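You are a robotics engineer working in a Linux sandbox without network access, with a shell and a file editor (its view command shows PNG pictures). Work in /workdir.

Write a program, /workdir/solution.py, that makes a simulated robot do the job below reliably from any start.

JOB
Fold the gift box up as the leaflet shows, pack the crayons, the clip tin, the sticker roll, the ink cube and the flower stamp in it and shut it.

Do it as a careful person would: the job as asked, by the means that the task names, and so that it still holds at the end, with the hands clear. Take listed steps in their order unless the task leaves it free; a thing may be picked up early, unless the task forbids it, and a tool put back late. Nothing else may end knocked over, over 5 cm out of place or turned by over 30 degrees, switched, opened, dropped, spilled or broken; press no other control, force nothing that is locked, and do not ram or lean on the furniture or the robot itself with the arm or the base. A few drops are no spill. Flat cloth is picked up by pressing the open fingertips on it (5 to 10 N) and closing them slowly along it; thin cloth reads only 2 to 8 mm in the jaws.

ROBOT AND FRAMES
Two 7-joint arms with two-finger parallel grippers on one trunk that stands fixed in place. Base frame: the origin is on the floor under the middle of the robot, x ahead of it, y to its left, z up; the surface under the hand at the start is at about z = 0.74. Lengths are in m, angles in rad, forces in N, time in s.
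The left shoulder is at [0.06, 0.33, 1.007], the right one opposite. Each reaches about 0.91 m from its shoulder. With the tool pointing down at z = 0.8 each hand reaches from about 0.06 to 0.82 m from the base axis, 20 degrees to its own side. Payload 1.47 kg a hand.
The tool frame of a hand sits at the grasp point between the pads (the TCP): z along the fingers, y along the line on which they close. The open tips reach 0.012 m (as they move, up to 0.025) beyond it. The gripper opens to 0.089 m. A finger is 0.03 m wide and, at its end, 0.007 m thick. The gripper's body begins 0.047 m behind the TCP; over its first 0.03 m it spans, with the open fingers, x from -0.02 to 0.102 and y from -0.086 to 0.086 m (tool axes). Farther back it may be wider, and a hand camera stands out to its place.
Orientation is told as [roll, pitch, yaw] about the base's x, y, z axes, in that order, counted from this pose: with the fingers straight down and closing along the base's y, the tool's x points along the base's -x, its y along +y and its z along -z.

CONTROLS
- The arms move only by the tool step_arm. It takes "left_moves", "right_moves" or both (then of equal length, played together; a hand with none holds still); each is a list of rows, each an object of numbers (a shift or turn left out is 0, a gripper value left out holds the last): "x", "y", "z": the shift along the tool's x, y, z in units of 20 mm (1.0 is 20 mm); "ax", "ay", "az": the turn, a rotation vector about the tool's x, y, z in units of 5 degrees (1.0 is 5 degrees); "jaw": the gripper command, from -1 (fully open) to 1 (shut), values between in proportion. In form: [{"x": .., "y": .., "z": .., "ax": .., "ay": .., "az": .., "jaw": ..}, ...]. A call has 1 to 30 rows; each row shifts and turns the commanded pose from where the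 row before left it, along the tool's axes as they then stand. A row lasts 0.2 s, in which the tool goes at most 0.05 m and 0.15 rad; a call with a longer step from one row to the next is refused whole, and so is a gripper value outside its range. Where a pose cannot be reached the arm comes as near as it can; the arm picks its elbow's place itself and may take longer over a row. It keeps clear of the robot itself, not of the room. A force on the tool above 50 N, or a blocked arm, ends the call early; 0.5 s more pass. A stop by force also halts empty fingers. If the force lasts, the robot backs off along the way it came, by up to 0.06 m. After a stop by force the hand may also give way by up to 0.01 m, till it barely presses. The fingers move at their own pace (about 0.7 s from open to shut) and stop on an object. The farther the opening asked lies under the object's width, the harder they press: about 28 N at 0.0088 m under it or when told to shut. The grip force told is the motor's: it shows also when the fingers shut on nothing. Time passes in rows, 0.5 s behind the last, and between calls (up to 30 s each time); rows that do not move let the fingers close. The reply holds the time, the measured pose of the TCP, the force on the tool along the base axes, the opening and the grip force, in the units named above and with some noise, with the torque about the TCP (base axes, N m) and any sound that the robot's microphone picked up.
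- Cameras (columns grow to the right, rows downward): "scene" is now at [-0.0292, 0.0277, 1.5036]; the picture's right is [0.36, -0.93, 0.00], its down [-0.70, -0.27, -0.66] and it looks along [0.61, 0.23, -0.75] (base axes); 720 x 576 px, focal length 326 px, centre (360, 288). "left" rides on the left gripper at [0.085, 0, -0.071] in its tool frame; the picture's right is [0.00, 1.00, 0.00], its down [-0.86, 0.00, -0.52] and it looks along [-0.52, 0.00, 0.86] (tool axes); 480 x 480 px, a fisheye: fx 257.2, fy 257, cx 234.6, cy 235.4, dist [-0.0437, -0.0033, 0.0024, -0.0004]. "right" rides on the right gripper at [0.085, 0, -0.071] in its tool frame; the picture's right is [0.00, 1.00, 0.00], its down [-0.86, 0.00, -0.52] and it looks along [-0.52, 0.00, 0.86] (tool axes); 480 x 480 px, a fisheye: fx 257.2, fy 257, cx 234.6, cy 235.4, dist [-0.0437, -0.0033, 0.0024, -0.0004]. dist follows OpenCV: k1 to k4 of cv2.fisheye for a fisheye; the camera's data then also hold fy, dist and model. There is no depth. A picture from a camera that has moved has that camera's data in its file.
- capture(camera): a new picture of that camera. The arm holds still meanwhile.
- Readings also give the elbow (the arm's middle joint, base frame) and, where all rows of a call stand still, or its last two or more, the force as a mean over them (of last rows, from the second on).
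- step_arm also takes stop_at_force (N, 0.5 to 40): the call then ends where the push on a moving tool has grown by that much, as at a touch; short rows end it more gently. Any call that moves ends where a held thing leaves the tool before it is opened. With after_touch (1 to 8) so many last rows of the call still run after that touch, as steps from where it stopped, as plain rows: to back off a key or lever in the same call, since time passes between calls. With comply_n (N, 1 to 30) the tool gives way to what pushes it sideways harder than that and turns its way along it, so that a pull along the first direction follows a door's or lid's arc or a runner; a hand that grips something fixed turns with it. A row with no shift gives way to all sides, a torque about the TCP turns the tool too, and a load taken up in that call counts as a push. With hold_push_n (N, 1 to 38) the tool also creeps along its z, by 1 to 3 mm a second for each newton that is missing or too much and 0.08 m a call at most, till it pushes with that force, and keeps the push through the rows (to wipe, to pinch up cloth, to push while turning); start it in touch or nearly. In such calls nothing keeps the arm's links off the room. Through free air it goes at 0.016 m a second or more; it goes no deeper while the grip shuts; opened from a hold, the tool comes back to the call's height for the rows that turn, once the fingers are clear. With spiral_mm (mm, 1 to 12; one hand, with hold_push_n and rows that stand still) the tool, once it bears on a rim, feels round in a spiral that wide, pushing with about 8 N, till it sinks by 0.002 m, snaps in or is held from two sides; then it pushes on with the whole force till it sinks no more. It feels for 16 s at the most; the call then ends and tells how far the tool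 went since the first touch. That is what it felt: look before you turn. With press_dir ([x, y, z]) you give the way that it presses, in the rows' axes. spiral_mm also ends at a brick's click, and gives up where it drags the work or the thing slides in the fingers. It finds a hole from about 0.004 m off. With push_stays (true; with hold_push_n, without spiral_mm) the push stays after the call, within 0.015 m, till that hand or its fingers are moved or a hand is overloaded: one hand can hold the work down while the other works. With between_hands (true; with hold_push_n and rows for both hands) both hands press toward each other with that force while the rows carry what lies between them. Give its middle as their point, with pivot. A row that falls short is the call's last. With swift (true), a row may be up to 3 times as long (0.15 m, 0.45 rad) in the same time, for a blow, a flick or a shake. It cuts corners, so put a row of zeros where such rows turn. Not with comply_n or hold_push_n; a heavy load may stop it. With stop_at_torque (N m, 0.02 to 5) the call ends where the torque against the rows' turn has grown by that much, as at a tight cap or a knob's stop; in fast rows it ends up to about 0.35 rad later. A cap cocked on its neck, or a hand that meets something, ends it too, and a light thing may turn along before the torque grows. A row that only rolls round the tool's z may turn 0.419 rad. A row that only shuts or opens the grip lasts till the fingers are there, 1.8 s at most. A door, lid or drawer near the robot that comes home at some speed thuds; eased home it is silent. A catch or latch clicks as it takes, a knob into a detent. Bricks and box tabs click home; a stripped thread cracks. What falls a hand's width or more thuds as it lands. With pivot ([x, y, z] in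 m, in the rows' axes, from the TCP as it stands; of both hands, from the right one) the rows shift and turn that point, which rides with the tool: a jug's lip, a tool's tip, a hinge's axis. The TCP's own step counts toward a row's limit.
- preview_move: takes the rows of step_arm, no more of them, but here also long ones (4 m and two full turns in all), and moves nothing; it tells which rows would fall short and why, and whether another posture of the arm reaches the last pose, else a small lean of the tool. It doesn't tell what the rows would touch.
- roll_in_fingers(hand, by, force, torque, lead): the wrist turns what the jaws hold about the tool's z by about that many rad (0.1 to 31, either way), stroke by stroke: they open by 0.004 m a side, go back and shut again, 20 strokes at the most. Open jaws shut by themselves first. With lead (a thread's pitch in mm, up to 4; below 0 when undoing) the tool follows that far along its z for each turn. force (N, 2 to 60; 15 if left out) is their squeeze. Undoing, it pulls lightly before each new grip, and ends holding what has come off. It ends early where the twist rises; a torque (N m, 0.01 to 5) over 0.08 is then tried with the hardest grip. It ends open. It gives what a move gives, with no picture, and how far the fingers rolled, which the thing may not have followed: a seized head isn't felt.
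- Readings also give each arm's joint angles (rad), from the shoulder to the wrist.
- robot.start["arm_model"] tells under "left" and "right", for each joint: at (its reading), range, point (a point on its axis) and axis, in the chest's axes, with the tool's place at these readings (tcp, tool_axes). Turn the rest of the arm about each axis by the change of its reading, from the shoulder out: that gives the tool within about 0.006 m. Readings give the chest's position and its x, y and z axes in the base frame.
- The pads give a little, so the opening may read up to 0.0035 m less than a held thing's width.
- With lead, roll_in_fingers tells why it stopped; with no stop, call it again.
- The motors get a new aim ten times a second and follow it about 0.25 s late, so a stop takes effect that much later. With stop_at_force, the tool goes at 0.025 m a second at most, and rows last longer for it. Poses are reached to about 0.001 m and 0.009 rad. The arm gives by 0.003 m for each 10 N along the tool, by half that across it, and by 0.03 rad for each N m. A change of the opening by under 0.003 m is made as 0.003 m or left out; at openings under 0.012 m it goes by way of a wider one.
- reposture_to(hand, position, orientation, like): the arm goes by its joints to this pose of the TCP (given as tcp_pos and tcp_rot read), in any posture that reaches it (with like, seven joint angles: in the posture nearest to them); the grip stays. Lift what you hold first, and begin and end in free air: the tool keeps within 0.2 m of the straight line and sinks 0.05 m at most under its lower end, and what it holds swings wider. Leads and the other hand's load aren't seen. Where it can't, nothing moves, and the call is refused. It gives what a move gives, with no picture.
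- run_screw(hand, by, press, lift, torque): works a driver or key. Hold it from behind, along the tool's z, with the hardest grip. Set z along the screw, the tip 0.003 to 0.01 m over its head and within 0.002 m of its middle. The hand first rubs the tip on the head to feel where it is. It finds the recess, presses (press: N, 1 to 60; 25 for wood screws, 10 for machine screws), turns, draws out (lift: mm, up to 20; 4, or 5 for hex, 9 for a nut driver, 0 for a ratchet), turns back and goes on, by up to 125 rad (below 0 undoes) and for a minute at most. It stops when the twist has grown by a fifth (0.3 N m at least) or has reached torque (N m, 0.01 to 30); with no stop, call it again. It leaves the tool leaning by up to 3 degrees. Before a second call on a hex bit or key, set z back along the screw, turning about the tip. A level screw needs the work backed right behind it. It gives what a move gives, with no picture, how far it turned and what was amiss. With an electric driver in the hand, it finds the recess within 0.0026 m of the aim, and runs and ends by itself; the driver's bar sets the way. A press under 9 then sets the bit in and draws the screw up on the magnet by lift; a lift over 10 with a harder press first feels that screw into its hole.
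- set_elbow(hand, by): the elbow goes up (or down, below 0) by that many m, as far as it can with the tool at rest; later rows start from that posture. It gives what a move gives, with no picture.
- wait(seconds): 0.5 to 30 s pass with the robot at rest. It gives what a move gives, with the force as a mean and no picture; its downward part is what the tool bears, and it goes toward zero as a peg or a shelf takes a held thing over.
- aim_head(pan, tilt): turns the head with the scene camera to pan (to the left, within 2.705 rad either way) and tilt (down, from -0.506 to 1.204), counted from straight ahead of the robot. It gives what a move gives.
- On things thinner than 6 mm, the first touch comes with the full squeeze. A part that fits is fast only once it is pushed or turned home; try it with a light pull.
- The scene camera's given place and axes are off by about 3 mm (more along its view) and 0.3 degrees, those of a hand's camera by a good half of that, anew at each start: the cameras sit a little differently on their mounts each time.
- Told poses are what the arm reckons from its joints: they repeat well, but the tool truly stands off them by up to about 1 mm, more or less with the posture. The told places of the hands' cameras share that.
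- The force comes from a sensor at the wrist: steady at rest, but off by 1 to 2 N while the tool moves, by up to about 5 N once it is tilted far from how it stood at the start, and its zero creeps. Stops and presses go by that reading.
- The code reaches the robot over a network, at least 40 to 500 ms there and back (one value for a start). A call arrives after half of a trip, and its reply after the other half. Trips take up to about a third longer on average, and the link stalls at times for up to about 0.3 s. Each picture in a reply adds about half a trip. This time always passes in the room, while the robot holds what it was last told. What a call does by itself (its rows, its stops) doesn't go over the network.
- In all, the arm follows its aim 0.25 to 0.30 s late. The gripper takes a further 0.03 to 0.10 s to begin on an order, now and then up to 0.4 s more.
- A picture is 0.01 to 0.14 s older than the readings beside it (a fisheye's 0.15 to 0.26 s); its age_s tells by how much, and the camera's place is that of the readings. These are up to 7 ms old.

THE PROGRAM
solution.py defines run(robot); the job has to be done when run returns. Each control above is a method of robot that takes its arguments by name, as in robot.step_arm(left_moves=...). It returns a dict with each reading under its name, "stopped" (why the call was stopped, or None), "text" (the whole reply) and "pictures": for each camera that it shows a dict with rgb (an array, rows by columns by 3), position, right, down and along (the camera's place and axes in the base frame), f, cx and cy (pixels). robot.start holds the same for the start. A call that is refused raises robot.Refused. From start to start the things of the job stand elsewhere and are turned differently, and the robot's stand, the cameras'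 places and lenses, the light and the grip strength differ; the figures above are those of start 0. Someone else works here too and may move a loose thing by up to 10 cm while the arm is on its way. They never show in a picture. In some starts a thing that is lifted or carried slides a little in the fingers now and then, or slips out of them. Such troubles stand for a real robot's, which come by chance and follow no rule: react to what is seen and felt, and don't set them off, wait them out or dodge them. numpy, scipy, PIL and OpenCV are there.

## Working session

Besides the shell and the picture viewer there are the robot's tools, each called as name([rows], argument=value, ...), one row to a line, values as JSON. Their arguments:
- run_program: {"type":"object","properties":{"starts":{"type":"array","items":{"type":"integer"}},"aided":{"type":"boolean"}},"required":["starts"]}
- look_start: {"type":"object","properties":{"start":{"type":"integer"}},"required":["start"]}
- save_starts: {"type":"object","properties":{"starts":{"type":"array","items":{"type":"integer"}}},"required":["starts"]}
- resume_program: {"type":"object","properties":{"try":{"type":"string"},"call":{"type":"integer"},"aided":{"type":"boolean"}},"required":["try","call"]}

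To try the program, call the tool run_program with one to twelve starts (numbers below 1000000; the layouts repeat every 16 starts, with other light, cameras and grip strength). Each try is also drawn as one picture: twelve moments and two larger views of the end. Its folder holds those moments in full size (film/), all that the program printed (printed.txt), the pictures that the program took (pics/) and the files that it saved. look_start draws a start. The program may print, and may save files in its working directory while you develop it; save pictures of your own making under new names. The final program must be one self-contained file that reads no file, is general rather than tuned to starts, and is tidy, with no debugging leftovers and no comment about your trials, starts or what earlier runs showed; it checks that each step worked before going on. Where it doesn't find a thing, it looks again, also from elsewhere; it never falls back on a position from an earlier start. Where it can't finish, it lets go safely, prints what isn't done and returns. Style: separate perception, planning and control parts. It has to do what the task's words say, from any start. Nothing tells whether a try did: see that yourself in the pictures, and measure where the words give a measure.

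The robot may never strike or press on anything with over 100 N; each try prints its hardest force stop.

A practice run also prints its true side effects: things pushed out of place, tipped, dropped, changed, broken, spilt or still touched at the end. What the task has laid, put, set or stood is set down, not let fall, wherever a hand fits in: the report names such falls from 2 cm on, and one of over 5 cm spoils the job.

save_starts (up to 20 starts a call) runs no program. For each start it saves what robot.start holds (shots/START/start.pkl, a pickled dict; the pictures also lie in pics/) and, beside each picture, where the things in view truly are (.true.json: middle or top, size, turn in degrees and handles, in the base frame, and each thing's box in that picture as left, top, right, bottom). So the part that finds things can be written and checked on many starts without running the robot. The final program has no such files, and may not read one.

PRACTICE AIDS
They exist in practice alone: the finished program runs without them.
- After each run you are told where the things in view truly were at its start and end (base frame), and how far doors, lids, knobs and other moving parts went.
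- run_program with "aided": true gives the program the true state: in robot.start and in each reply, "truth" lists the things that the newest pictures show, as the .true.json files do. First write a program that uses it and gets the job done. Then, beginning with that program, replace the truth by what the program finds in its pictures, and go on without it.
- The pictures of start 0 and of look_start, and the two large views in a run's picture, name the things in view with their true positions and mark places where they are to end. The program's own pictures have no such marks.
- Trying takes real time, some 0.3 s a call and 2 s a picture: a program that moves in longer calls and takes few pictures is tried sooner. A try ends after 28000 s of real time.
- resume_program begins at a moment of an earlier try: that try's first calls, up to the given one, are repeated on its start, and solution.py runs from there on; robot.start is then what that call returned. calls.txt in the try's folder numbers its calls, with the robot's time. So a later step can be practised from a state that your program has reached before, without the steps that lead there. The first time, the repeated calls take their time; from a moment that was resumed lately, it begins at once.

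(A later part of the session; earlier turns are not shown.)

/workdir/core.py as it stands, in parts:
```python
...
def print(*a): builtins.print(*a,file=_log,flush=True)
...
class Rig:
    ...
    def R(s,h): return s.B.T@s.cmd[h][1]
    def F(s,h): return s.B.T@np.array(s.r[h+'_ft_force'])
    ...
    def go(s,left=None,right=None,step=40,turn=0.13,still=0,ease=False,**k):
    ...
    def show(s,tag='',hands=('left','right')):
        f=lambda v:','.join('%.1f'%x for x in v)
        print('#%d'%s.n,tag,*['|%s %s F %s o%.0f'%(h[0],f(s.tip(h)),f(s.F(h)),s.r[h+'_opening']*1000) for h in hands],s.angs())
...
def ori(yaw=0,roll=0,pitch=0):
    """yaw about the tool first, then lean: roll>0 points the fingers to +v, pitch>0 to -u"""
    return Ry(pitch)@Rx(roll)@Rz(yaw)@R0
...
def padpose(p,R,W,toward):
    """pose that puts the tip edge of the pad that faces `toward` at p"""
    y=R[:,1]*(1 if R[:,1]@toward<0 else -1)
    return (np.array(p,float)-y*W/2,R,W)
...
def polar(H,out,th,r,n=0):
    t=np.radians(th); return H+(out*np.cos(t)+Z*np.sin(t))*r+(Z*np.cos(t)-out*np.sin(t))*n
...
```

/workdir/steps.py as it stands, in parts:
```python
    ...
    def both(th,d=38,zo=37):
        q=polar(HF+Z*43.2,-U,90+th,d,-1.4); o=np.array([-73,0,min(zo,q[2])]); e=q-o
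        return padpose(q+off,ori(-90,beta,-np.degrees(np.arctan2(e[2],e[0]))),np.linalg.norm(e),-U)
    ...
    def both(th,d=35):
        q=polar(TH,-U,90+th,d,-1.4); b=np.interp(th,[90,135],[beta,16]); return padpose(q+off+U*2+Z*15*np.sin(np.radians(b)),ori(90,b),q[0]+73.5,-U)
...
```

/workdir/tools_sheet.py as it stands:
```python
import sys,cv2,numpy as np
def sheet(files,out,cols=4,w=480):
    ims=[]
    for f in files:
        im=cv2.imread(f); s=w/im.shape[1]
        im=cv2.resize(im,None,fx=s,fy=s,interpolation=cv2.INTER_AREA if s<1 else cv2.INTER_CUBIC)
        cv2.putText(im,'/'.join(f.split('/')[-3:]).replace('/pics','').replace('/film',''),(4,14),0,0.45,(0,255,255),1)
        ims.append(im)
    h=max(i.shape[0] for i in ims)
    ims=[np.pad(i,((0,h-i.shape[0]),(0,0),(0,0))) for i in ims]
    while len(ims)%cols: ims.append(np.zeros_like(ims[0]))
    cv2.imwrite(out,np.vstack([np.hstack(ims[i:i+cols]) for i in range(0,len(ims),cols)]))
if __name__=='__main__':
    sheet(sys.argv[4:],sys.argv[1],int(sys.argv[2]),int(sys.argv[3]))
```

```bash
cd /workdir; ls; cat core.py; cat steps.py; cat e9.py; cat mk.sh pr.sh
```

```text
core.py
e1.py
e10.py
e2.py
e3.py
e4.py
e5.py
e6.py
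e7.py
e8.py
e9.py
kin.py
last.sh
lib0.py
mk.sh
pics
pr.sh
runs
shots
solution.py
start0
steps.py
tmp
tools_sheet.py
import re, numpy as np, cv2, pickle, json, time
from scipy.spatial.transform import Rotation as Rot
np.set_printoptions(precision=1,suppress=True,linewidth=200)
import builtins
_log=open('log.txt','w')
def print(*a): builtins.print(*a,file=_log,flush=True)
SHORT={'left side':'SL','right side':'SR','front wall':'F','wall top':'T','inner wall':'I','back wall':'B','lid':'Lid','left front ear':'eLF','right front ear':'eRF','left back ear':'eLB','right back ear':'eRB','left lid wing':'wL','right lid wing':'wR'}
R0=np.diag([-1.,1.,-1.])
def rpy2R(r): return Rot.from_euler('xyz',r).as_matrix()@R0
def R2rpy(R): return Rot.from_matrix(R@R0.T).as_euler('xyz')
def Rx(d): return Rot.from_euler('x',d,degrees=True).as_matrix()
def Ry(d): return Rot.from_euler('y',d,degrees=True).as_matrix()
def Rz(d): return Rot.from_euler('z',d,degrees=True).as_matrix()
def jaw_for(w): return float(np.clip(1-2*w/89.,-1,1))
def tip_len(w):
    """mm from TCP to finger tips at opening w mm"""
    q=np.linspace(0,0.85,50); y=35+35.465*np.cos(q)-42.039*np.sin(q); z=35.465*np.sin(q)+42.039*np.cos(q)
    return 12+float(np.interp(w,(2*(y-26))[::-1],z[::-1]))-42.039
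def split(R,h):
    z=R[:,2]; ax=np.cross([0,0,-1.],z); sn=np.linalg.norm(ax); rv=ax*np.arctan2(sn,-z[2])/max(sn,1e-12)
    Q=Rot.from_rotvec(-rv).as_matrix()@R@R0.T; lo=np.radians(-35 if h=='left' else -315)
    return np.r_[rv[:2],(np.arctan2(Q[1,0],Q[0,0])-lo)%(2*np.pi)+lo]
def join(q): return Rot.from_rotvec([q[0],q[1],0]).as_matrix()@Rot.from_rotvec([0,0,q[2]]).as_matrix()@R0
class Rig:
    """poses in box frame, mm; a pose is (tip point, R, opening mm)"""
    def __init__(s,robot):
        s.robot=robot; s.r=robot.start; s.T={}; s.cmd={}; s.w={}
        s.O=np.array([0,0,0.74]); s.B=np.eye(3); s.note(s.r); s.n=0; s.times=[]; s.strict=True
        for h in ('left','right'): s.sync(h); s.w[h]=s.r[h+'_opening']*1000
    def note(s,r):
        if 'left_tcp_pos' in r: s.r=r
        tr=r.get('truth')
        if tr:
            if isinstance(tr,dict): tr=tr.get('things',tr)
            s.last_truth={t['name']:t for t in tr}
            s.T.update(s.last_truth)
        return r
    def call(s,name,**k):
        s.n+=1; t=time.time(); t0=s.r['time_s']
        r=s.note(getattr(s.robot,name)(**k)); s.times.append((name,time.time()-t,r.get('time_s',t0)-t0))
        return r
    def sync(s,h): s.cmd[h]=(np.array(s.r[h+'_tcp_pos']),rpy2R(s.r[h+'_tcp_rot']))
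    def frame(s,c=None,yaw=None):
        if c is None: b=s.T['gift box']; c=b['centre']; yaw=b['yaw']+90
        s.O=np.array([c[0],c[1],0.74]); s.B=Rz(yaw)
    def world(s,p,R,w):
        Rw=s.B@R; return s.O+s.B@np.array(p,float)/1000-Rw[:,2]*tip_len(w)/1000,Rw
    def tip(s,h,cmd=False):
        p,R=s.cmd[h] if cmd else (np.array(s.r[h+'_tcp_pos']),rpy2R(s.r[h+'_tcp_rot']))
        return s.B.T@(p+R[:,2]*tip_len(s.w[h])/1000-s.O)*1000
    def R(s,h): return s.B.T@s.cmd[h][1]
    def F(s,h): return s.B.T@np.array(s.r[h+'_ft_force'])
    def rows(s,paths,step,turn):
        N=max(len(v) for v in paths.values()); out={h:[] for h in paths}; cur={h:(s.cmd[h][0],s.cmd[h][1],s.w[h]) for h in paths}
        for i in range(N):
            tg={}; n=1
            for h,v in paths.items():
                wp=v[min(i,len(v)-1)]; p0,Ra,w0=cur[h]
                R=wp[1] if len(wp)>1 and wp[1] is not None else s.B.T@Ra; w=wp[2] if len(wp)>2 else w0
                p,R=s.world(wp[0],R,w); a,b=split(Ra,h),split(R,h)
                tg[h]=(p,R,w,a,b); d=b-a
                n=max(n,int(np.ceil(max(np.linalg.norm(p-p0)/(step/1000),(np.linalg.norm(d)+0.3*min(abs(d[2]),np.linalg.norm(d[:2])))/turn)-1e-6)))
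            for h in paths:
                p0,Ra,w0=cur[h]; p,R,w,qa,qb=tg[h]
                a=p0+Ra[:,2]*tip_len(w0)/1000; b=p+R[:,2]*tip_len(w)/1000
                for k in range(1,n+1):
                    f=k/n; Rn=join(qa+(qb-qa)*f); wk=w0+(w-w0)*f if k<n else w
                    out[h].append((None,a+(b-a)*f-Rn[:,2]*tip_len(wk)/1000,Rn,wk))
                cur[h]=(p,R,w)
        return out
    def go(s,left=None,right=None,step=40,turn=0.13,still=0,ease=False,**k):
        paths={h:(v if isinstance(v,list) else [v]) for h,v in (('left',left),('right',right)) if v is not None}
        if ease:
            N=max(len(v) for v in paths.values())
            for h,v in paths.items():
                v=v+[v[-1]]*(N-len(v)); a=np.array(v[-2][0],float) if N>1 else s.tip(h,1); b=np.array(v[-1][0],float); d=np.linalg.norm(b-a)
                paths[h]=v[:-1]+[(b+(a-b)*min(f,k/max(d,1e-6)),)+tuple(v[-1][1:]) for k,f in ((25,.6),(11,.35),(4,.15),(1.5,.05))]+[v[-1]]
        out=s.rows(paths,step,turn)
        todo={h:[o[1:] for o in v]+[v[-1][1:]]*still for h,v in out.items()}
        while len(next(iter(todo.values()))):
            moves={}
            for h,v in todo.items():
                (pc,Rc),wc=s.cmd[h],s.w[h]; moves[h]=[]
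                for p,R,w in v[:30]:
                    row=dict(zip(('x','y','z','ax','ay','az'),map(float,np.r_[Rc.T@(p-pc)/0.02,np.degrees(Rot.from_matrix(Rc.T@R).as_rotvec())/5].round(6))))
                    if w!=wc: row['jaw']=jaw_for(w)
                    moves[h].append(row); pc,Rc,wc=p,R,w
            r=s.call('step_arm',**{h+'_moves':v for h,v in moves.items()},**k); done=len(moves[h])
            before=dict(s.cmd)
            if r['stopped']:
                print('   stopped',s.n,r['stopped']); m=re.search(r'row (\d+)',r['stopped']); done=int(m.group(1)) if m else done
            for h,v in todo.items():
                o=v[done-1]; s.cmd[h]=o[:2]; s.w[h]=o[2]
                err=np.linalg.norm(np.array(r[h+'_tcp_pos'])-o[0])
                if 'reach' in r['text'] or 'short' in r['text']: print('   !!',s.n,h,'off by',round(err*1000,1),[l for l in r['text'].split('\n') if 'reach' in l or 'short' in l])
                if 'hold_push_n' in k or 'short' in r['text']: s.sync(h)
            if 'out of reach' in r['text'] and s.strict: print(r['left_joint angles'],r['right_joint angles']); raise RuntimeError('reach')
            if r['stopped']:
                for h in before: s.sync(h)
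                if 'left the tool' not in r['stopped']: break
                todo={h:v[done-1:] for h,v in todo.items()}; n=len(next(iter(todo.values())))
                for h in before:
                    if h not in todo and 'hold_push_n' not in k: todo[h]=[before[h]+(s.w[h],)]*n
                for h in todo: s.w[h]=-1
            else: todo={h:v[done:] for h,v in todo.items()}
        for l in r['text'].split('\n'):
            if 'sound' in l or 'heard' in l or 'click' in l: print('   SOUND',l)
        return r
    def show(s,tag='',hands=('left','right')):
        f=lambda v:','.join('%.1f'%x for x in v)
        print('#%d'%s.n,tag,*['|%s %s F %s o%.0f'%(h[0],f(s.tip(h)),f(s.F(h)),s.r[h+'_opening']*1000) for h in hands],s.angs())
    def angs(s):
        T=s.last_truth; b=s.T['gift box']; c=s.B.T@(np.array(b['centre'])-s.O)*1000
        A=sorted((SHORT.get(n[9:],n[9:]),t['now']) for n,t in T.items() if 'now' in t and abs(t['now'])>1.5)
        return '| '+' '.join('%s=%.0f'%a for a in A)+' box %.0f,%.0f,%.0f y%.0f t%.0f'%(*c,b['yaw']+90,b['tilt'])
    def angles(s,tag=''): print('#%d'%s.n,tag,s.angs())
    def cap(s,c='scene',tag=''):
        r=s.call('capture',camera=c)
        if 'truth' in r: s.angles(tag)
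        return r['pictures'][c]
def ori(yaw=0,roll=0,pitch=0):
    """yaw about the tool first, then lean: roll>0 points the fingers to +v, pitch>0 to -u"""
    return Ry(pitch)@Rx(roll)@Rz(yaw)@R0
def unit(a): return np.array([np.cos(np.radians(a)),np.sin(np.radians(a)),0.])
Z=np.array([0,0,1.])
PIV={'left side':(0,91.6),'right side':(0,-91.6),'front wall':(-71.6,0),'back wall':(71.6,0)}
def refit(g):
    T=g.last_truth; b=T['gift box']; A=[(0,0)]; Bq=[b['centre'][:2]]; ang=[np.radians(b['yaw']+90)]
    for n,p in PIV.items():
        t=T.get('gift box '+n)
        if t: A.append(p); Bq.append(t['pivot'][:2])
    A=np.array(A)/1000; Bq=np.array(Bq); a=A-A.mean(0); q=Bq-Bq.mean(0)
    y=ang[0]
    if len(A)>2:
        y2=np.arctan2((a[:,0]*q[:,1]-a[:,1]*q[:,0]).sum(),(a*q).sum()); y=np.clip(y2,y-0.0087,y+0.0087)
    c=Bq.mean(0)-Rz(np.degrees(y))[:2,:2]@A.mean(0)
    g.frame(c,np.degrees(y))
def ang(g,n): return g.T['gift box '+n]['now']
def hold(g,h,p,R,force=20,w=0,zc=2.8):
    low=abs((R@[15.6,0,0])[2])+abs((R@[0,4.6+w/2,0])[2])
    g.go(**{h:((p[0],p[1],zc+low+0.3),R,w)},ease=True)
    g.go(**{h:(g.tip(h,1),)},still=5,hold_push_n=force,push_stays=True); refit(g)
def padpose(p,R,W,toward):
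    """pose that puts the tip edge of the pad that faces `toward` at p"""
    y=R[:,1]*(1 if R[:,1]@toward<0 else -1)
    return (np.array(p,float)-y*W/2,R,W)
def lift_path(H,out,L,R,W,press,ths,z0=-0.5):
    P=[]
    for th in ths:
        t=np.radians(th); P.append(padpose(H+out*((L-press)*np.cos(t)+1.4*np.sin(t))+Z*(z0+(L-press+3)*np.sin(t)),R,W,-out))
    return P
class Arm:
    def __init__(s,m,chest):
        s.q0=np.array(m['at']); s.lim=np.array(m['range']); s.P=np.array(m['point'])+chest; s.A=np.array(m['axis']); s.A/=np.linalg.norm(s.A,axis=1)[:,None]
        s.tcp=np.array(m['tcp'])+chest; s.R=np.array(m['tool_axes']).T
    def fk(s,q):
        R=np.eye(3); t=np.zeros(3); P=[];A=[]
        for i in range(7):
            p=R@s.P[i]+t; a=R@s.A[i]; P.append(p);A.append(a)
            Q=Rot.from_rotvec(a*(q[i]-s.q0[i])).as_matrix(); R=Q@R; t=Q@(t-p)+p
        return R@s.tcp+t,R@s.R,np.array(P),np.array(A)
def give(g,h):
    """compliance at the finger tips, mm per N, box frame"""
    if not hasattr(g,'arms'):
        st=g.robot.start if 'arm_model' in g.robot.start else pickle.load(open('/workdir/shots/13/start.pkl','rb'))
        g.arms={k:Arm(st['arm_model'][k],np.array(st['chest position'])) for k in ('left','right')}
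    p,R,P,A=g.arms[h].fk(np.array(g.r[h+'_joint angles'])); p=p+R[:,2]*0.0245
    J=np.cross(A,p-P).T
    C=J@np.diag([.5,.9,1.9,1.,2.2,1.4,1.])@J.T+R@np.diag([.18,.18,.25])@R.T
    return g.B.T@C@g.B
def lowest(R,w=0): return abs((R@[15.6,0,0])[2])+abs((R@[0,4.6+w/2,0])[2])
def press(g,h,p,R,force=20,w=0,zc=2.8):
    p=np.array([p[0],p[1],zc+lowest(R,w)])
    g.go(**{h:(p+Z*1.0,R,w)},ease=True); C=give(g,h)
    g.go(**{h:[(p,),(p-C@(Z*force),)]},step=3,still=1); refit(g)
def unpress(g,h,up=60):
    p=g.tip(h); g.go(**{h:[(p,),(p+Z*up,)]})
def turn_to(g,yaw0,yaw1,p0,p1,roll=0,pitch=0,w=0):
    n=int(abs(yaw1-yaw0)//60)+1
    return [(np.array(p0)+(np.array(p1)-np.array(p0))*k/n,ori(yaw0+(yaw1-yaw0)*k/n,roll*k/n,pitch*k/n),w) for k in range(1,n+1)]
def slide(g,c,yaw,h='left',N=8):
    """slide the blank to centre c (m) and frame yaw"""
    y0=np.degrees(np.arctan2(g.B[1,0],g.B[0,0])); d=g.B.T@(np.r_[c,0.74]-g.O)*1000; dy=yaw-y0
    g.go(**{h:[((0,0,80),ori(),85),((0,0,3.0),)]},ease=True); p=g.tip(h,1)
    n=int(max(np.linalg.norm(d)/8,abs(dy)/2))+1
    g.go(**{h:(p,)},still=4,hold_push_n=N,push_stays=True); g.show('pressed',[h]); p=g.tip(h,1)
    g.go(**{h:[(p+d*k/n,ori(dy*k/n)) for k in range(1,n+1)]},hold_push_n=N); g.show('slid',[h])
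    g.go(**{h:(g.tip(h)+Z*40,)})
    refit(g); print('slid to',np.round(g.O*1000),g.T['gift box']['yaw']+90,'wanted',c,yaw)
def polar(H,out,th,r,n=0):
    t=np.radians(th); return H+(out*np.cos(t)+Z*np.sin(t))*r+(Z*np.cos(t)-out*np.sin(t))*n
V=np.array([0,1.,0]); U=np.array([1.,0,0])
def crease_right(g):
    H=-V*91.6+Z*1.4; R=ori(90); off=V*15
    g.go(left=((0,155,70),R,0),right=((0,-116,70),ori(0,25),0))
    press(g,'right',(0,-116),ori(0,25),20)
    g.go(left=(V*138+off+Z*0.2,),ease=True,still=1); C=give(g,'left')
    at=lambda th,P:(polar(H,V,th,226.1,-1.2)+off-C@polar(0,V,th,P),)
    g.go(left=[at(0,0),at(0,8)],step=3,still=1); g.show('pushed')
    g.go(left=[at(th,8) for th in (2,4.5,7.5,11,15)],step=20); g.show('lift')
    g.go(left=[at(th,7) for th in np.arange(20,71,5)],step=25); g.show('top')
    g.go(left=[at(th,6) for th in np.arange(63,24,-6)]+[at(22,0),at(22,-10)],step=30); g.show('let go')
def pinch_left(g,goal):
    H=-V*91.6+Z*1.4; R=ori(0,-40); pp=lambda th,r,W:padpose(polar(H,V,th,r,-1.4),R,W,-V)
    g.go(left=[(polar(H,V,20,275),ori(70,-5),20),pp(12,255,89),pp(12,225,89),pp(12,202,89)],turn=0.145); g.show('under')
    g.go(left=[pp(th,202,89) for th in np.arange(19,51,6)]+[pp(50,202,45),pp(50,202,15)],step=25); g.show('scooped')
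    g.go(left=((polar(H,V,50,202)),R,0),still=2); g.show('pinched')
    p=g.tip('right'); g.go(right=[(p,),(p+[0,0,12],),(p+[0,-25,70],)],step=15); g.show('free')
    y0=np.degrees(np.arctan2(g.B[1,0],g.B[0,0])); d=g.B.T@(np.r_[goal[:2],0.74]-g.O)*1000; dy=goal[2]-y0; P=[]
    for f in np.linspace(0,1,13)[1:]:
        c=polar(H,V,50*(1-f)+0.3,183.2); a=50+45*f; Q=Rz(dy*f)
        P.append((Q@polar(c,V,a,18.8)+d*f,Q@ori(0,a-90),0))
    g.go(left=P); refit(g); g.show('folded')
    g.go(left=[(g.tip('left',1)+V*5,ori(0,-10),0),(g.tip('left',1)+V*8+Z*5,ori(0,-20),45),((0,125,75),ori(0,-20),45)],step=15); refit(g); g.show('released')
def fold_side(g,sg,a0):
    h,o=('left','right')[::sg]; out=V*sg; H=out*91.6+Z*1.4; R=ori(0,-30*sg); Ro=ori(0,15*sg)
    g.go(**{h:(out*160+Z*80,R,0),o:(-out*40+Z*80,Ro,0)})
    press(g,o,-out*40,Ro,20)
    def at(th,r=38):
        if th<60:
            e=polar(H,out,th,42.9,-1.4); return e+out*4-Z*min(e[2]-3,11)
        return polar(H,out,th,min(r,33+max(0,th-100)/6),-1.4)+out*4-Z*2.3
    g.go(**{h:[(out*150+Z*45,),(at(a0-10)+out*8,)]},ease=True); C=give(g,h)
    P=[(at(th)-C@(out*(3 if th<60 else 0))+C@polar(0,out,th,0,2),) for th in np.arange(a0,136,7)]
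    P+=[(at(th)+C@polar(0,out,th,0,f),) for th,f in ((140,6),(143,10),(146,14),(149,18),(152,20),(153,21))]
    g.go(**{h:P},still=6); g.show('over',[h])
    g.go(**{h:[(at(140),),(at(95)+Z*15,),(out*125+Z*70,)]}); g.show('rest',[h])
    return o
def ears(g,sg,top=145):
    h='left' if sg>0 else 'right'; out=V*sg; R=ori(0,-8*sg)
    for e in (-1,1):
        H=out*91.6+U*68.3*e
        def at(ph,z=22):
            t=np.radians(ph); d=U*e*np.cos(t)-out*np.sin(t); n=out*np.cos(t)+U*e*np.sin(t)
            hw=11 if n@out>0 else 16
            return (H+d*32+n*(1.4+15.3*abs(n[0])+hw*abs(n[1]))+Z*z,R,0)
        g.go(**{h:[at(-50,65),at(-50)]+[at(ph) for ph in list(np.arange(-35,top,15))+[top]]},still=1); g.show('ear over',[h])
        g.go(**{h:[at(ph) for ph in (120,95,75)]+[at(70,65)]}); g.show('ear rest',[h])
HF=-U*71.6+Z*1.4; HB=U*71.6+Z*1.4
def pitched(p,R,a):
    c=U*71.6; return (Ry(a)@(np.array(p,float)-c)+c,Ry(a)@R)
def grip_wall(g,u=20,z=16,yaw=180,lean=8):
    p=g.tip('left',1); y0=np.degrees(np.arctan2(-g.R('left')[1,0],-g.R('left')[0,0])); R=ori(yaw,-lean)
    q=np.array([u,91.6+(z-1.4)*np.tan(np.radians(lean)),z])
    g.go(left=[((p[0],p[1],max(p[2],80)),)]+turn_to(g,y0,yaw,(p[0],p[1],max(p[2],80)),q-R[:,2]*55,roll=-lean,w=36),turn=0.145)
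    g.go(left=[(q,)],ease=True)
    g.go(left=[(q,None,18),(q,None,0)],still=2); g.show('wall held',['left'])
    return q,R
def crease_top(g,L,beta=10,lean=35,top=118,v0=0):
    R=ori(-90,beta,-lean); a0=90-lean; off=V*v0; deep=48.2-2.5-15*np.sin(np.radians(beta))
    edge=lambda th:polar(HF,-U,th,91.4,-1.4)+off
    pp=lambda E,W,ov=25:padpose(E+R[:,2]*ov,R,W,U)
    E=pitched(edge(0),R,12)[0]-Z*5
    g.go(left=pitched(*L,12),right=[((-60,-100,130),ori(-45,beta/2,-lean/2),60),pp(E-U*22+Z*45,60)],turn=0.145); g.show('pitched')
    g.go(right=[pp(E-U*22,60),pp(E,60)],step=20,ease=True); g.show('under')
    g.go(left=[pitched(*L,a) for a in (9,6,3,0,0,0,0,0)],right=[pp(edge(th),60) for th in (29,30,32,35,42,49,a0)]+[pp(edge(a0),40,deep)],step=20); g.show('raised')
    tip=lambda f,a:(polar(polar(HF,-U,f,43.2),-U,a,48.2)+off+ori(-90,beta,a-90)[:,2]*deep,ori(-90,beta,a-90),0)
    g.go(right=[pp(edge(a0),15,deep),tip(a0,a0)],still=2,step=25); g.show('pinched')
    g.go(right=[tip(a0*(1-k)+5*k,a0+(90-a0)*k) for k in np.linspace(0,1,7)[1:]],still=1); g.show('down')
    g.go(right=[tip(5+5*(a-90)/28,a) for a in np.linspace(90,top,5)[1:]],still=1); g.show('creased')
    g.go(right=[tip(f,a) for f,a in ((20,top-3),(35,top),(50,top),(60,top),(45,105),(35,95),(27,87))]); g.show('back')
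    p,R,_=tip(27,87); g.go(right=[(p,R,20),(p,R,40),(p-R[:,2]*55,R,40)],step=25); g.show('free')
def crimp_ears(g,sg,a0=-65,gaps=(17,13),z=7):
    h='left' if sg>0 else 'right'; out=V*sg
    for e,gap in zip((-1,1),gaps):
        H=out*91.6+U*68.3*e
        def at(ph,W=None,z=z):
            t=np.radians(ph); d=U*e*np.cos(t)-out*np.sin(t); n=out*np.cos(t)+U*e*np.sin(t)
            W=np.interp(ph,[30,80],[0,44]) if W is None else W; R=ori(0,-sg*np.interp(ph,[20,70],[10,0]))
            c=H+d*np.interp(ph,[25,80,110,160],[46,33,33,38])+n*(1.4+15.3*abs(n[0]))+out*8*np.clip(3*n@out,0,1)+Z*(z+np.interp(ph,[20,70],[1.5,3]))
            return padpose(c,R,W,out)
        def shut(W): return padpose(H-U*e*22+out*1.4+Z*(z+4),ori(),W,-out)
        g.go(**{h:[at(a0,z=65),at(a0)]},ease=True)
        g.go(**{h:[at(ph) for ph in np.arange(a0+10,16,10)]},step=25); g.show('ear 15',[h])
        g.go(**{h:[at(ph) for ph in np.arange(25,116,15)]+[at(128,36),shut(27),shut(gap)]},step=25,still=2); g.show('ear crimped',[h])
        g.go(**{h:[shut(27),at(125),at(105),at(85),at(75,44),at(75,44,z=70)]},step=25); g.show('ear rest',[h])
        if abs(ang(g,h+(' front' if e<0 else ' back')+' ear')-88)>15: raise RuntimeError('ear')
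def wall_pose(lean,u=20,z=16,yaw=180): return (np.array([u,91.6+(z-1.4)*np.tan(np.radians(lean)),z]),ori(yaw,-lean))
def roll_front(g,lean=42,f0=14,v0=0,beta=8,shift=5):
    off=V*v0+U*shift
    def outer(f,ov,ln,W):
        R=ori(-90,beta,-ln); return padpose(polar(HF,-U,f,44.5,-1.4)+V*v0+U*shift*min(1,(f-f0)/30)+R[:,2]*ov,R,W,U)
    p=outer(f0,10,lean,70); q=(p[0]-U*12,)+p[1:]; g.go(right=[(q[0]-q[1][:,2]*70,)+p[1:],q,p],ease=True); g.show('behind')
    fs=list(np.arange(f0+6,86,7))+[86]
    g.go(right=[outer(f,np.interp(f,[f0,50,90],[10,12,7]),lean,np.interp(f,[60,86],[70,54])) for f in fs],left=[wall_pose(0) for f in fs],still=1); g.show('front up')
    def both(th,d=38,zo=37):
        q=polar(HF+Z*43.2,-U,90+th,d,-1.4); o=np.array([-73,0,min(zo,q[2])]); e=q-o
        return padpose(q+off,ori(-90,beta,-np.degrees(np.arctan2(e[2],e[0]))),np.linalg.norm(e),-U)
    for ths in ((65,72,80,86),(93,),(100,),(110,120),(130,140),(150,160,168)):
        g.go(right=[both(t) for t in ths],step=15,still=1); g.show('roll')
        if np.linalg.norm(g.F('right'))>15: return
    R=ori(-90,beta)
    g.go(right=((-68.3+2,v0,9),R,0),still=3); g.show('squeezed')
    g.go(right=[((-68.3,v0,9),R,30),((-68.3,v0-10,80),R,30)],still=1); g.show('let go')
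def sweep_front(g,L,beta=24,lean=28,v0=0,shift=6):
    off=V*v0; TH=HF+Z*43.2
    def back(E,ln,ov,W=0):
        R=ori(90,beta,-ln); y=R[:,1]*np.sign(R[0,1]); return (E+off+R[:,2]*ov-y*(W/2+7.5),R,W)
    edge=lambda f:polar(HF,-U,f,91.4,-1.4)
    E=pitched(edge(0),ori(),12)[0]-Z*5
    g.go(right=((-60,-110,130),ori(90),0),turn=0.145); g.go(left=pitched(*L,12),right=back(E-U*22+Z*45,lean,16)); g.show('pitched')
    g.go(right=[back(E-U*22,lean,16),back(E,lean,16)],step=20,ease=True)
    fs=(29,30,32,35,42,49,56,63,70,77,84,90)
    g.go(left=[pitched(*L,a) for a in (9,6,3,0)]+[(L[0]-Z*1.5,L[1])],right=[back(edge(f)+U*shift*min(1,f/60),np.interp(f,[45,84],[lean,0]),np.interp(f,[45,90],[16,9])) for f in fs],step=20,still=1); g.show('raised')
    def over(th,W=0):
        p=back(polar(TH,-U,90+th,41,-1.4)+U*np.interp(th,[0,15,70],[shift,shift+4,3]),0,0,W); return (p[0]+Z*15*np.sin(np.radians(beta))*min(1,th/40),)+p[1:]
    g.go(right=[over(t) for t in (7,14,21,28)],step=15,still=1); g.show('over')
    g.go(right=[over(t) for t in (38,48,58,68)]+[over(72,20),over(76,40),over(84,40)],step=15,still=1); g.show('over')
    def both(th,d=35):
        q=polar(TH,-U,90+th,d,-1.4); b=np.interp(th,[90,135],[beta,16]); return padpose(q+off+U*2+Z*15*np.sin(np.radians(b)),ori(90,b),q[0]+73.5,-U)
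    for ths in ((95,),(105,),(115,125),(135,145),(155,163,170)):
        g.go(right=[both(t) for t in ths],step=15,still=1); g.show('roll')
        if np.linalg.norm(g.F('right'))>20: return
    R=ori(90,16)
    g.go(right=((-68.3+1,v0,11),R,0),still=3); g.show('squeezed')
    g.go(right=[((-68.3,v0,11),R,30),((-68.3,v0-10,80),R,30)],still=1); g.show('let go')
def run(robot):
    g=Rig(robot); g.cap('scene'); g.frame(); refit(g); g.w['left']=0
    L=wall_pose(0,u=10)
    sweep_front(g,L); g.cap('right'); g.cap('scene')
#!/bin/bash
cat core.py steps.py $1 > solution.py
#!/bin/bash
n=$(ls runs | tail -1 | cut -c1-3); for d in runs/${n}_start${1:-*}; do echo "== $d"; cut -c1-${W:-250} $d/log.txt; grep -A12 Traceback $d/printed.txt; done
```

```bash
cd /workdir; ./pr.sh; ls runs/029_start13 runs/029_start13/film runs/029_start13/pics; cat runs/029_start13/calls.txt | tail -25 | cut -c1-200
```

```text
== runs/029_start13
#1  | SL=90 SR=83 eLB=90 eLF=84 eRB=87 box 434,202,2 y-3 t0
#4 pitched |l 14.9,91.6,28.4 F -0.4,0.3,0.8 o3 |r -179.4,6.5,72.2 F 0.4,0.6,0.0 o0 | B=9 SL=90 eLB=90 eLF=84 eRF=84 box 3,-0,18 y-3 t12
#6 raised |l 10.6,91.7,14.7 F 1.6,-0.2,1.7 o3 |r -74.5,3.9,84.8 F -1.4,0.4,0.1 o0 | B=2 F=91 I=5 SL=90 SR=82 T=7 eLB=90 eLF=90 eRF=91 box 2,-1,1 y-2 t0
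#7 over |l 11.6,91.8,14.4 F 4.5,0.1,0.2 o3 |r -56.0,-0.0,84.6 F -4.6,0.1,0.4 o0 | B=2 F=91 I=12 SL=90 SR=82 T=16 eLB=90 eLF=98 eRF=94 box 4,-0,1 y-1 t0
#8 over |l 10.3,91.4,14.7 F 0.5,-1.0,5.0 o3 |r -53.1,0.6,60.1 F -0.1,0.8,4.4 o40 | B=2 F=91 I=12 SL=90 SR=84 T=66 eLB=90 eLF=95 eRF=99 box 1,-1,1 y-2 t0
#9 roll |l 10.5,91.5,14.7 F 1.6,-0.9,-0.3 o3 |r -51.9,0.4,52.1 F -0.4,1.3,4.1 o37 | B=2 F=91 I=12 SL=90 SR=87 T=79 eLB=90 eLF=92 eRF=98 box 1,-1,1 y-2 t0
#10 roll |l 10.8,91.8,14.7 F 2.4,-0.3,0.5 o3 |r -52.7,1.0,47.8 F -2.7,-0.5,8.4 o36 | B=2 F=91 I=11 SL=90 SR=89 T=85 eLB=90 eLF=92 eRF=97 box 2,-1,1 y-2 t0
   stopped 11 stopped in row 3 (right hand): the held thing left the tool; the commanded pose is now the measured one
   stopped 12 stopped in row 1 (right hand): the held thing left the tool; the commanded pose is now the measured one
#13 roll |l 10.4,91.5,14.5 F 1.0,-0.4,2.9 o3 |r -55.9,0.4,32.5 F -0.7,1.9,4.5 o32 | B=2 F=91 I=25 SL=90 SR=90 T=98 eLB=90 eLF=91 eRF=91 box 1,-1,1 y-2 t0
#14 roll |l 10.8,92.4,14.5 F 3.3,1.1,-1.1 o3 |r -59.9,2.4,27.0 F -2.6,-0.4,10.7 o24 | B=2 F=91 I=45 SL=90 SR=90 T=98 eLB=90 eLF=90 eRF=90 box 2,0,1 y-2 t0
#15 roll |l 10.7,92.4,14.5 F 3.1,1.3,-1.4 o3 |r -63.1,2.7,25.0 F -0.5,-2.8,16.4 o19 | B=2 F=89 I=60 SL=90 SR=90 T=97 eLB=90 eLF=90 eRF=90 box 1,0,1 y-2 t0
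#16 squeezed |l 10.7,92.5,14.5 F 3.6,1.6,-1.8 o3 |r -63.3,2.7,25.4 F -1.8,-5.8,22.5 o19 | B=2 F=89 I=60 SL=90 SR=90 T=97 eLB=90 eLF=90 eRF=90 box 1,0,1 y-2 t0
#17 let go |l 10.0,91.6,14.6 F 0.4,0.0,0.8 o3 |r -68.9,-10.2,78.4 F 0.1,0.3,0.2 o30 | F=52 I=32 SL=90 SR=83 T=57 eLB=90 eLF=87 eRF=84 box -0,-1,2 y-3 t0
#18  | F=52 I=32 SL=90 SR=83 T=57 eLB=90 eLF=87 eRF=84 box -0,-1,2 y-3 t0
#19  | F=52 I=32 SL=90 SR=83 T=57 eLB=90 eLF=87 eRB=86 eRF=84 box -0,-1,2 y-3 t0
runs/029_start13:
calls.txt
film
film.png
log.txt
pics
printed.txt
solution.py

runs/029_start13/film:
00_152s.png
01_152s.png
02_152s.png
03_153s.png
04_162s.png
05_173s.png
06_173s.png
07_183s.png
08_194s.png
09_195s.png
10_195s.png
11_196s.png

runs/029_start13/pics:
083_scene.json
083_scene.png
084_scene.json
084_scene.png
105_right.json
105_right.png
106_scene.json
106_scene.png
53 139.4 s step_arm
54 142.4 s step_arm
55 145.3 s step_arm
56 148.8 s step_arm
57 151.5 s step_arm
58 152.1 s capture
59 152.9 s capture
60 160.8 s step_arm
61 162.5 s step_arm
62 165.5 s step_arm
63 168.9 s step_arm
64 172.5 s step_arm
65 174.6 s step_arm
66 177.2 s step_arm
67 178.7 s step_arm
68 180.6 s step_arm
69 182.8 s step_arm
70 184.8 s step_arm
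71 186.7 s step_arm
72 188.4 s step_arm
73 190.3 s step_arm
74 192.2 s step_arm
75 194.0 s step_arm
76 194.6 s capture
77 195.5 s capture
```

View /workdir/runs/002_start13/pics/002_left.png

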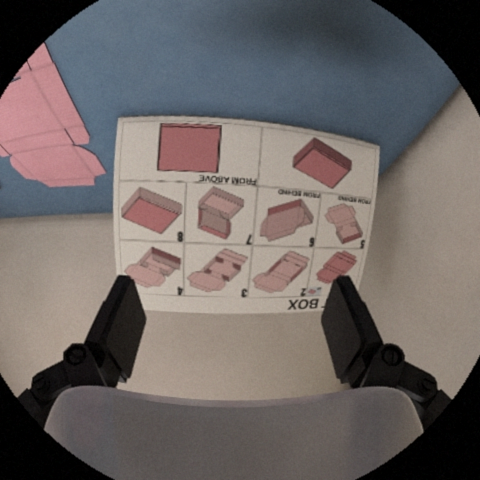

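```bash
cd /workdir; python3 -c "
from PIL import Image
im=Image.open('runs/029_start13/film/08_194s.png'); print(im.size)
im=Image.open('runs/029_start13/film/07_183s.png'); print(im.size)
"; python3 tools_sheet.py tmp/s.png 2 800 runs/029_start13/film/07_183s.png runs/029_start13/film/08_194s.png runs/029_start13/pics/105_right.png runs/029_start13/film/11_196s.png
```

```text
(640, 400)
(640, 400)
```

View /workdir/tmp/s.png

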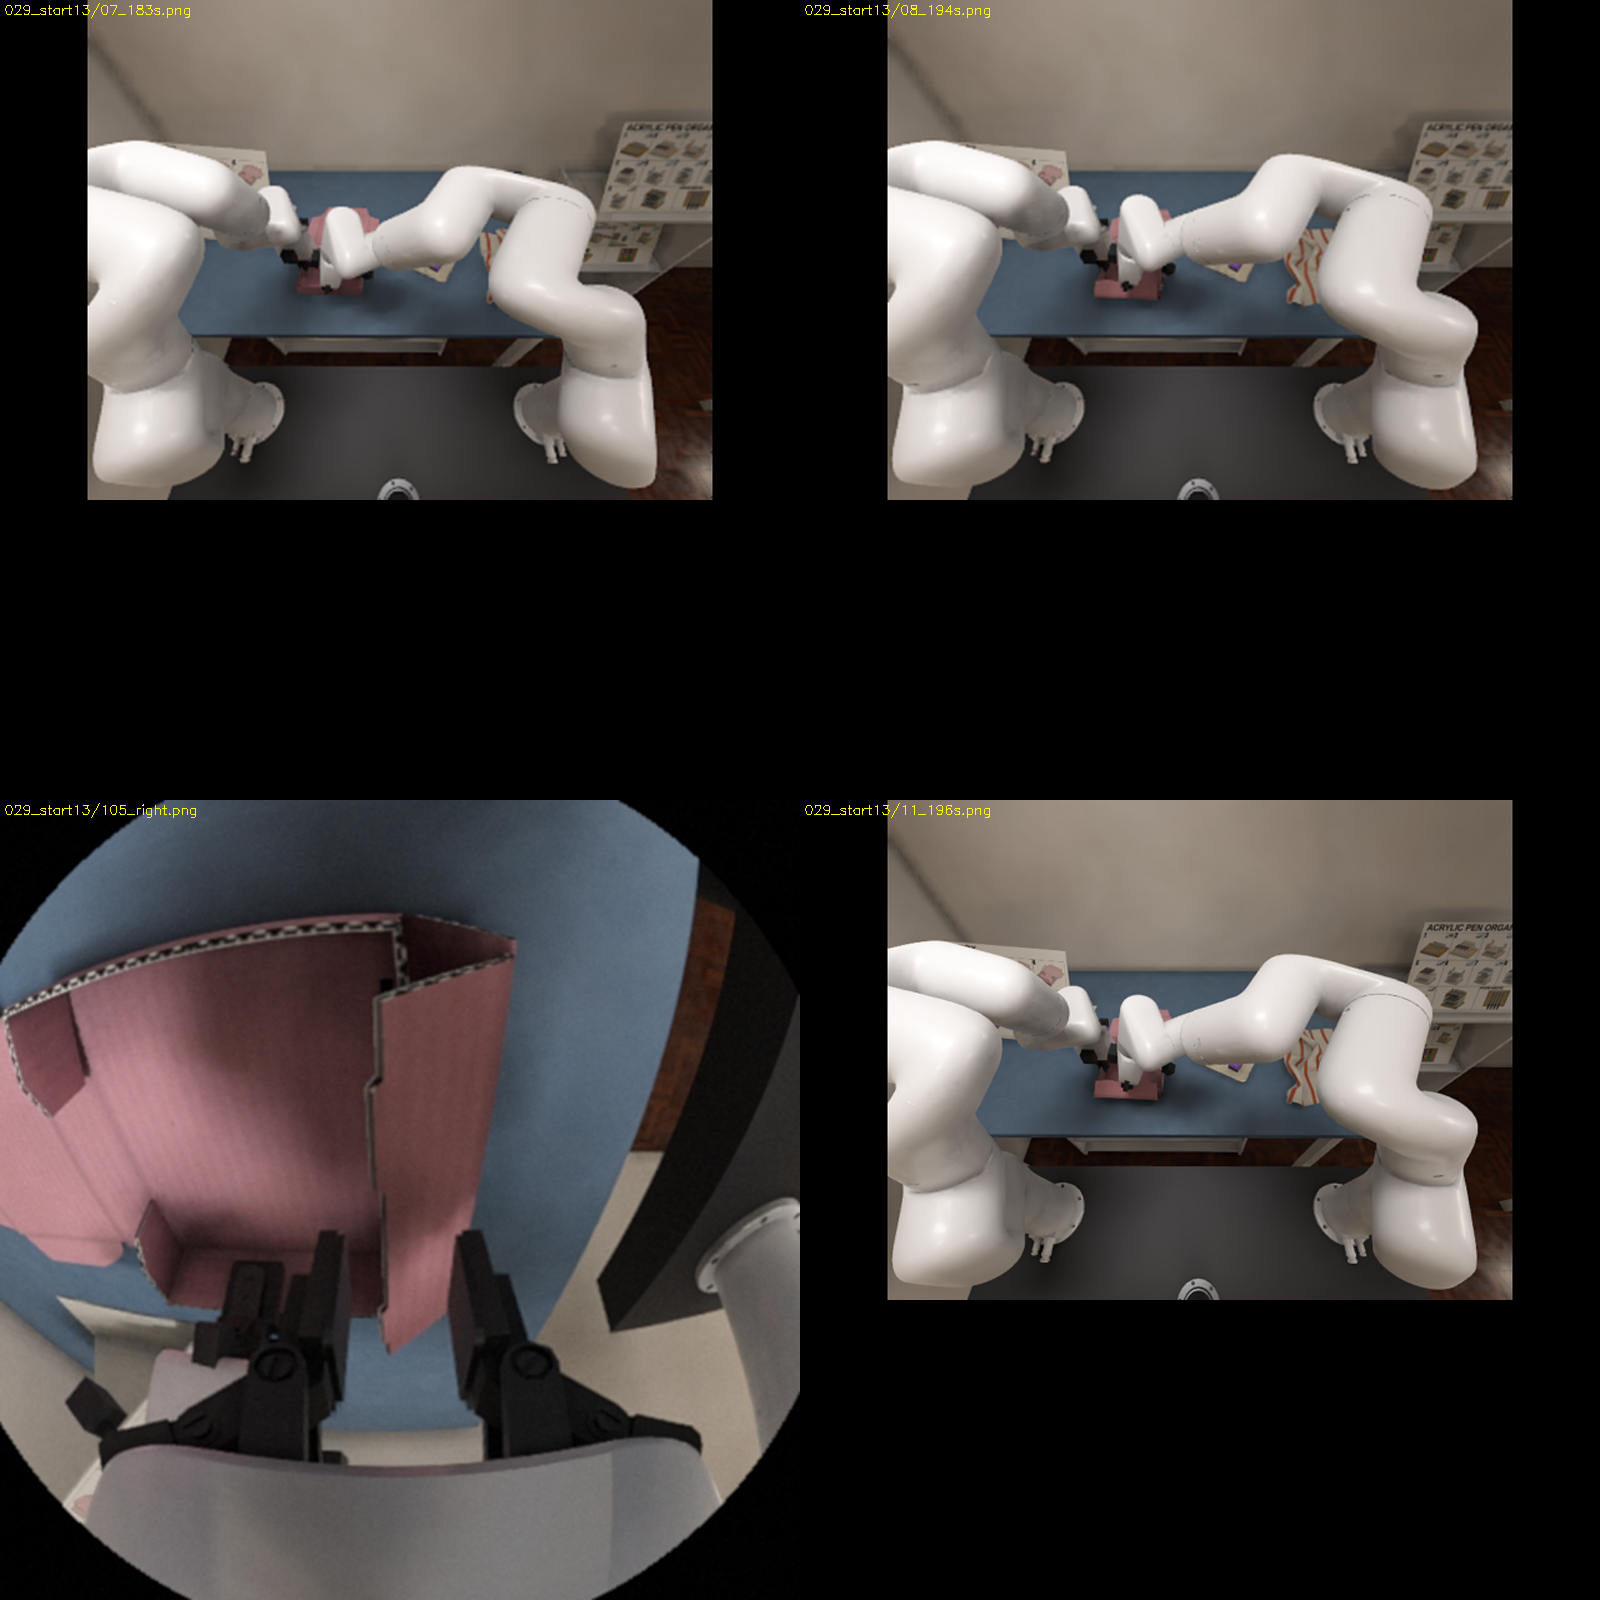

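```bash
cd /workdir; python3 - <<'E'
s=open('steps.py').read()
i=s.index("    def both(th,d=35):\n        q=polar(TH")
s=s[:i]+'''    def both(th,d=33,dz=0,W=None):
        IH=polar(TH,-U,90+min(th-12,98),6.5); q=polar(IH,-U,90+th,d,-1.4); b=np.interp(th,[90,135],[beta,14])
        if W is not None: q[0]=W-73
        return padpose(q+off+U*1+Z*(dz+15*np.sin(np.radians(b))),ori(90,b),q[0]+73,-U)
    for ths in ((95,105),(115,125),(135,145),(152,)):
        g.go(right=[both(t) for t in ths],step=15,still=1); g.show('roll')
        if np.linalg.norm(g.F('right'))>20: return
    for W in (20,16,12,8):
        p=both(152,W=W,dz=0); g.go(right=p,still=2); g.show('squeeze'); print(g.r['right_gripper_force'])
    g.go(right=(p[0],p[1],0),still=3); g.show('squeezed'); R=p[1]
    g.go(right=[(p[0],R,30),(p[0]-R[:,2]*65,R,30)],still=1); g.show('let go')
'''
open('steps.py','w').write(s)
E
./mk.sh e9.py
```

```text
(no output)
```

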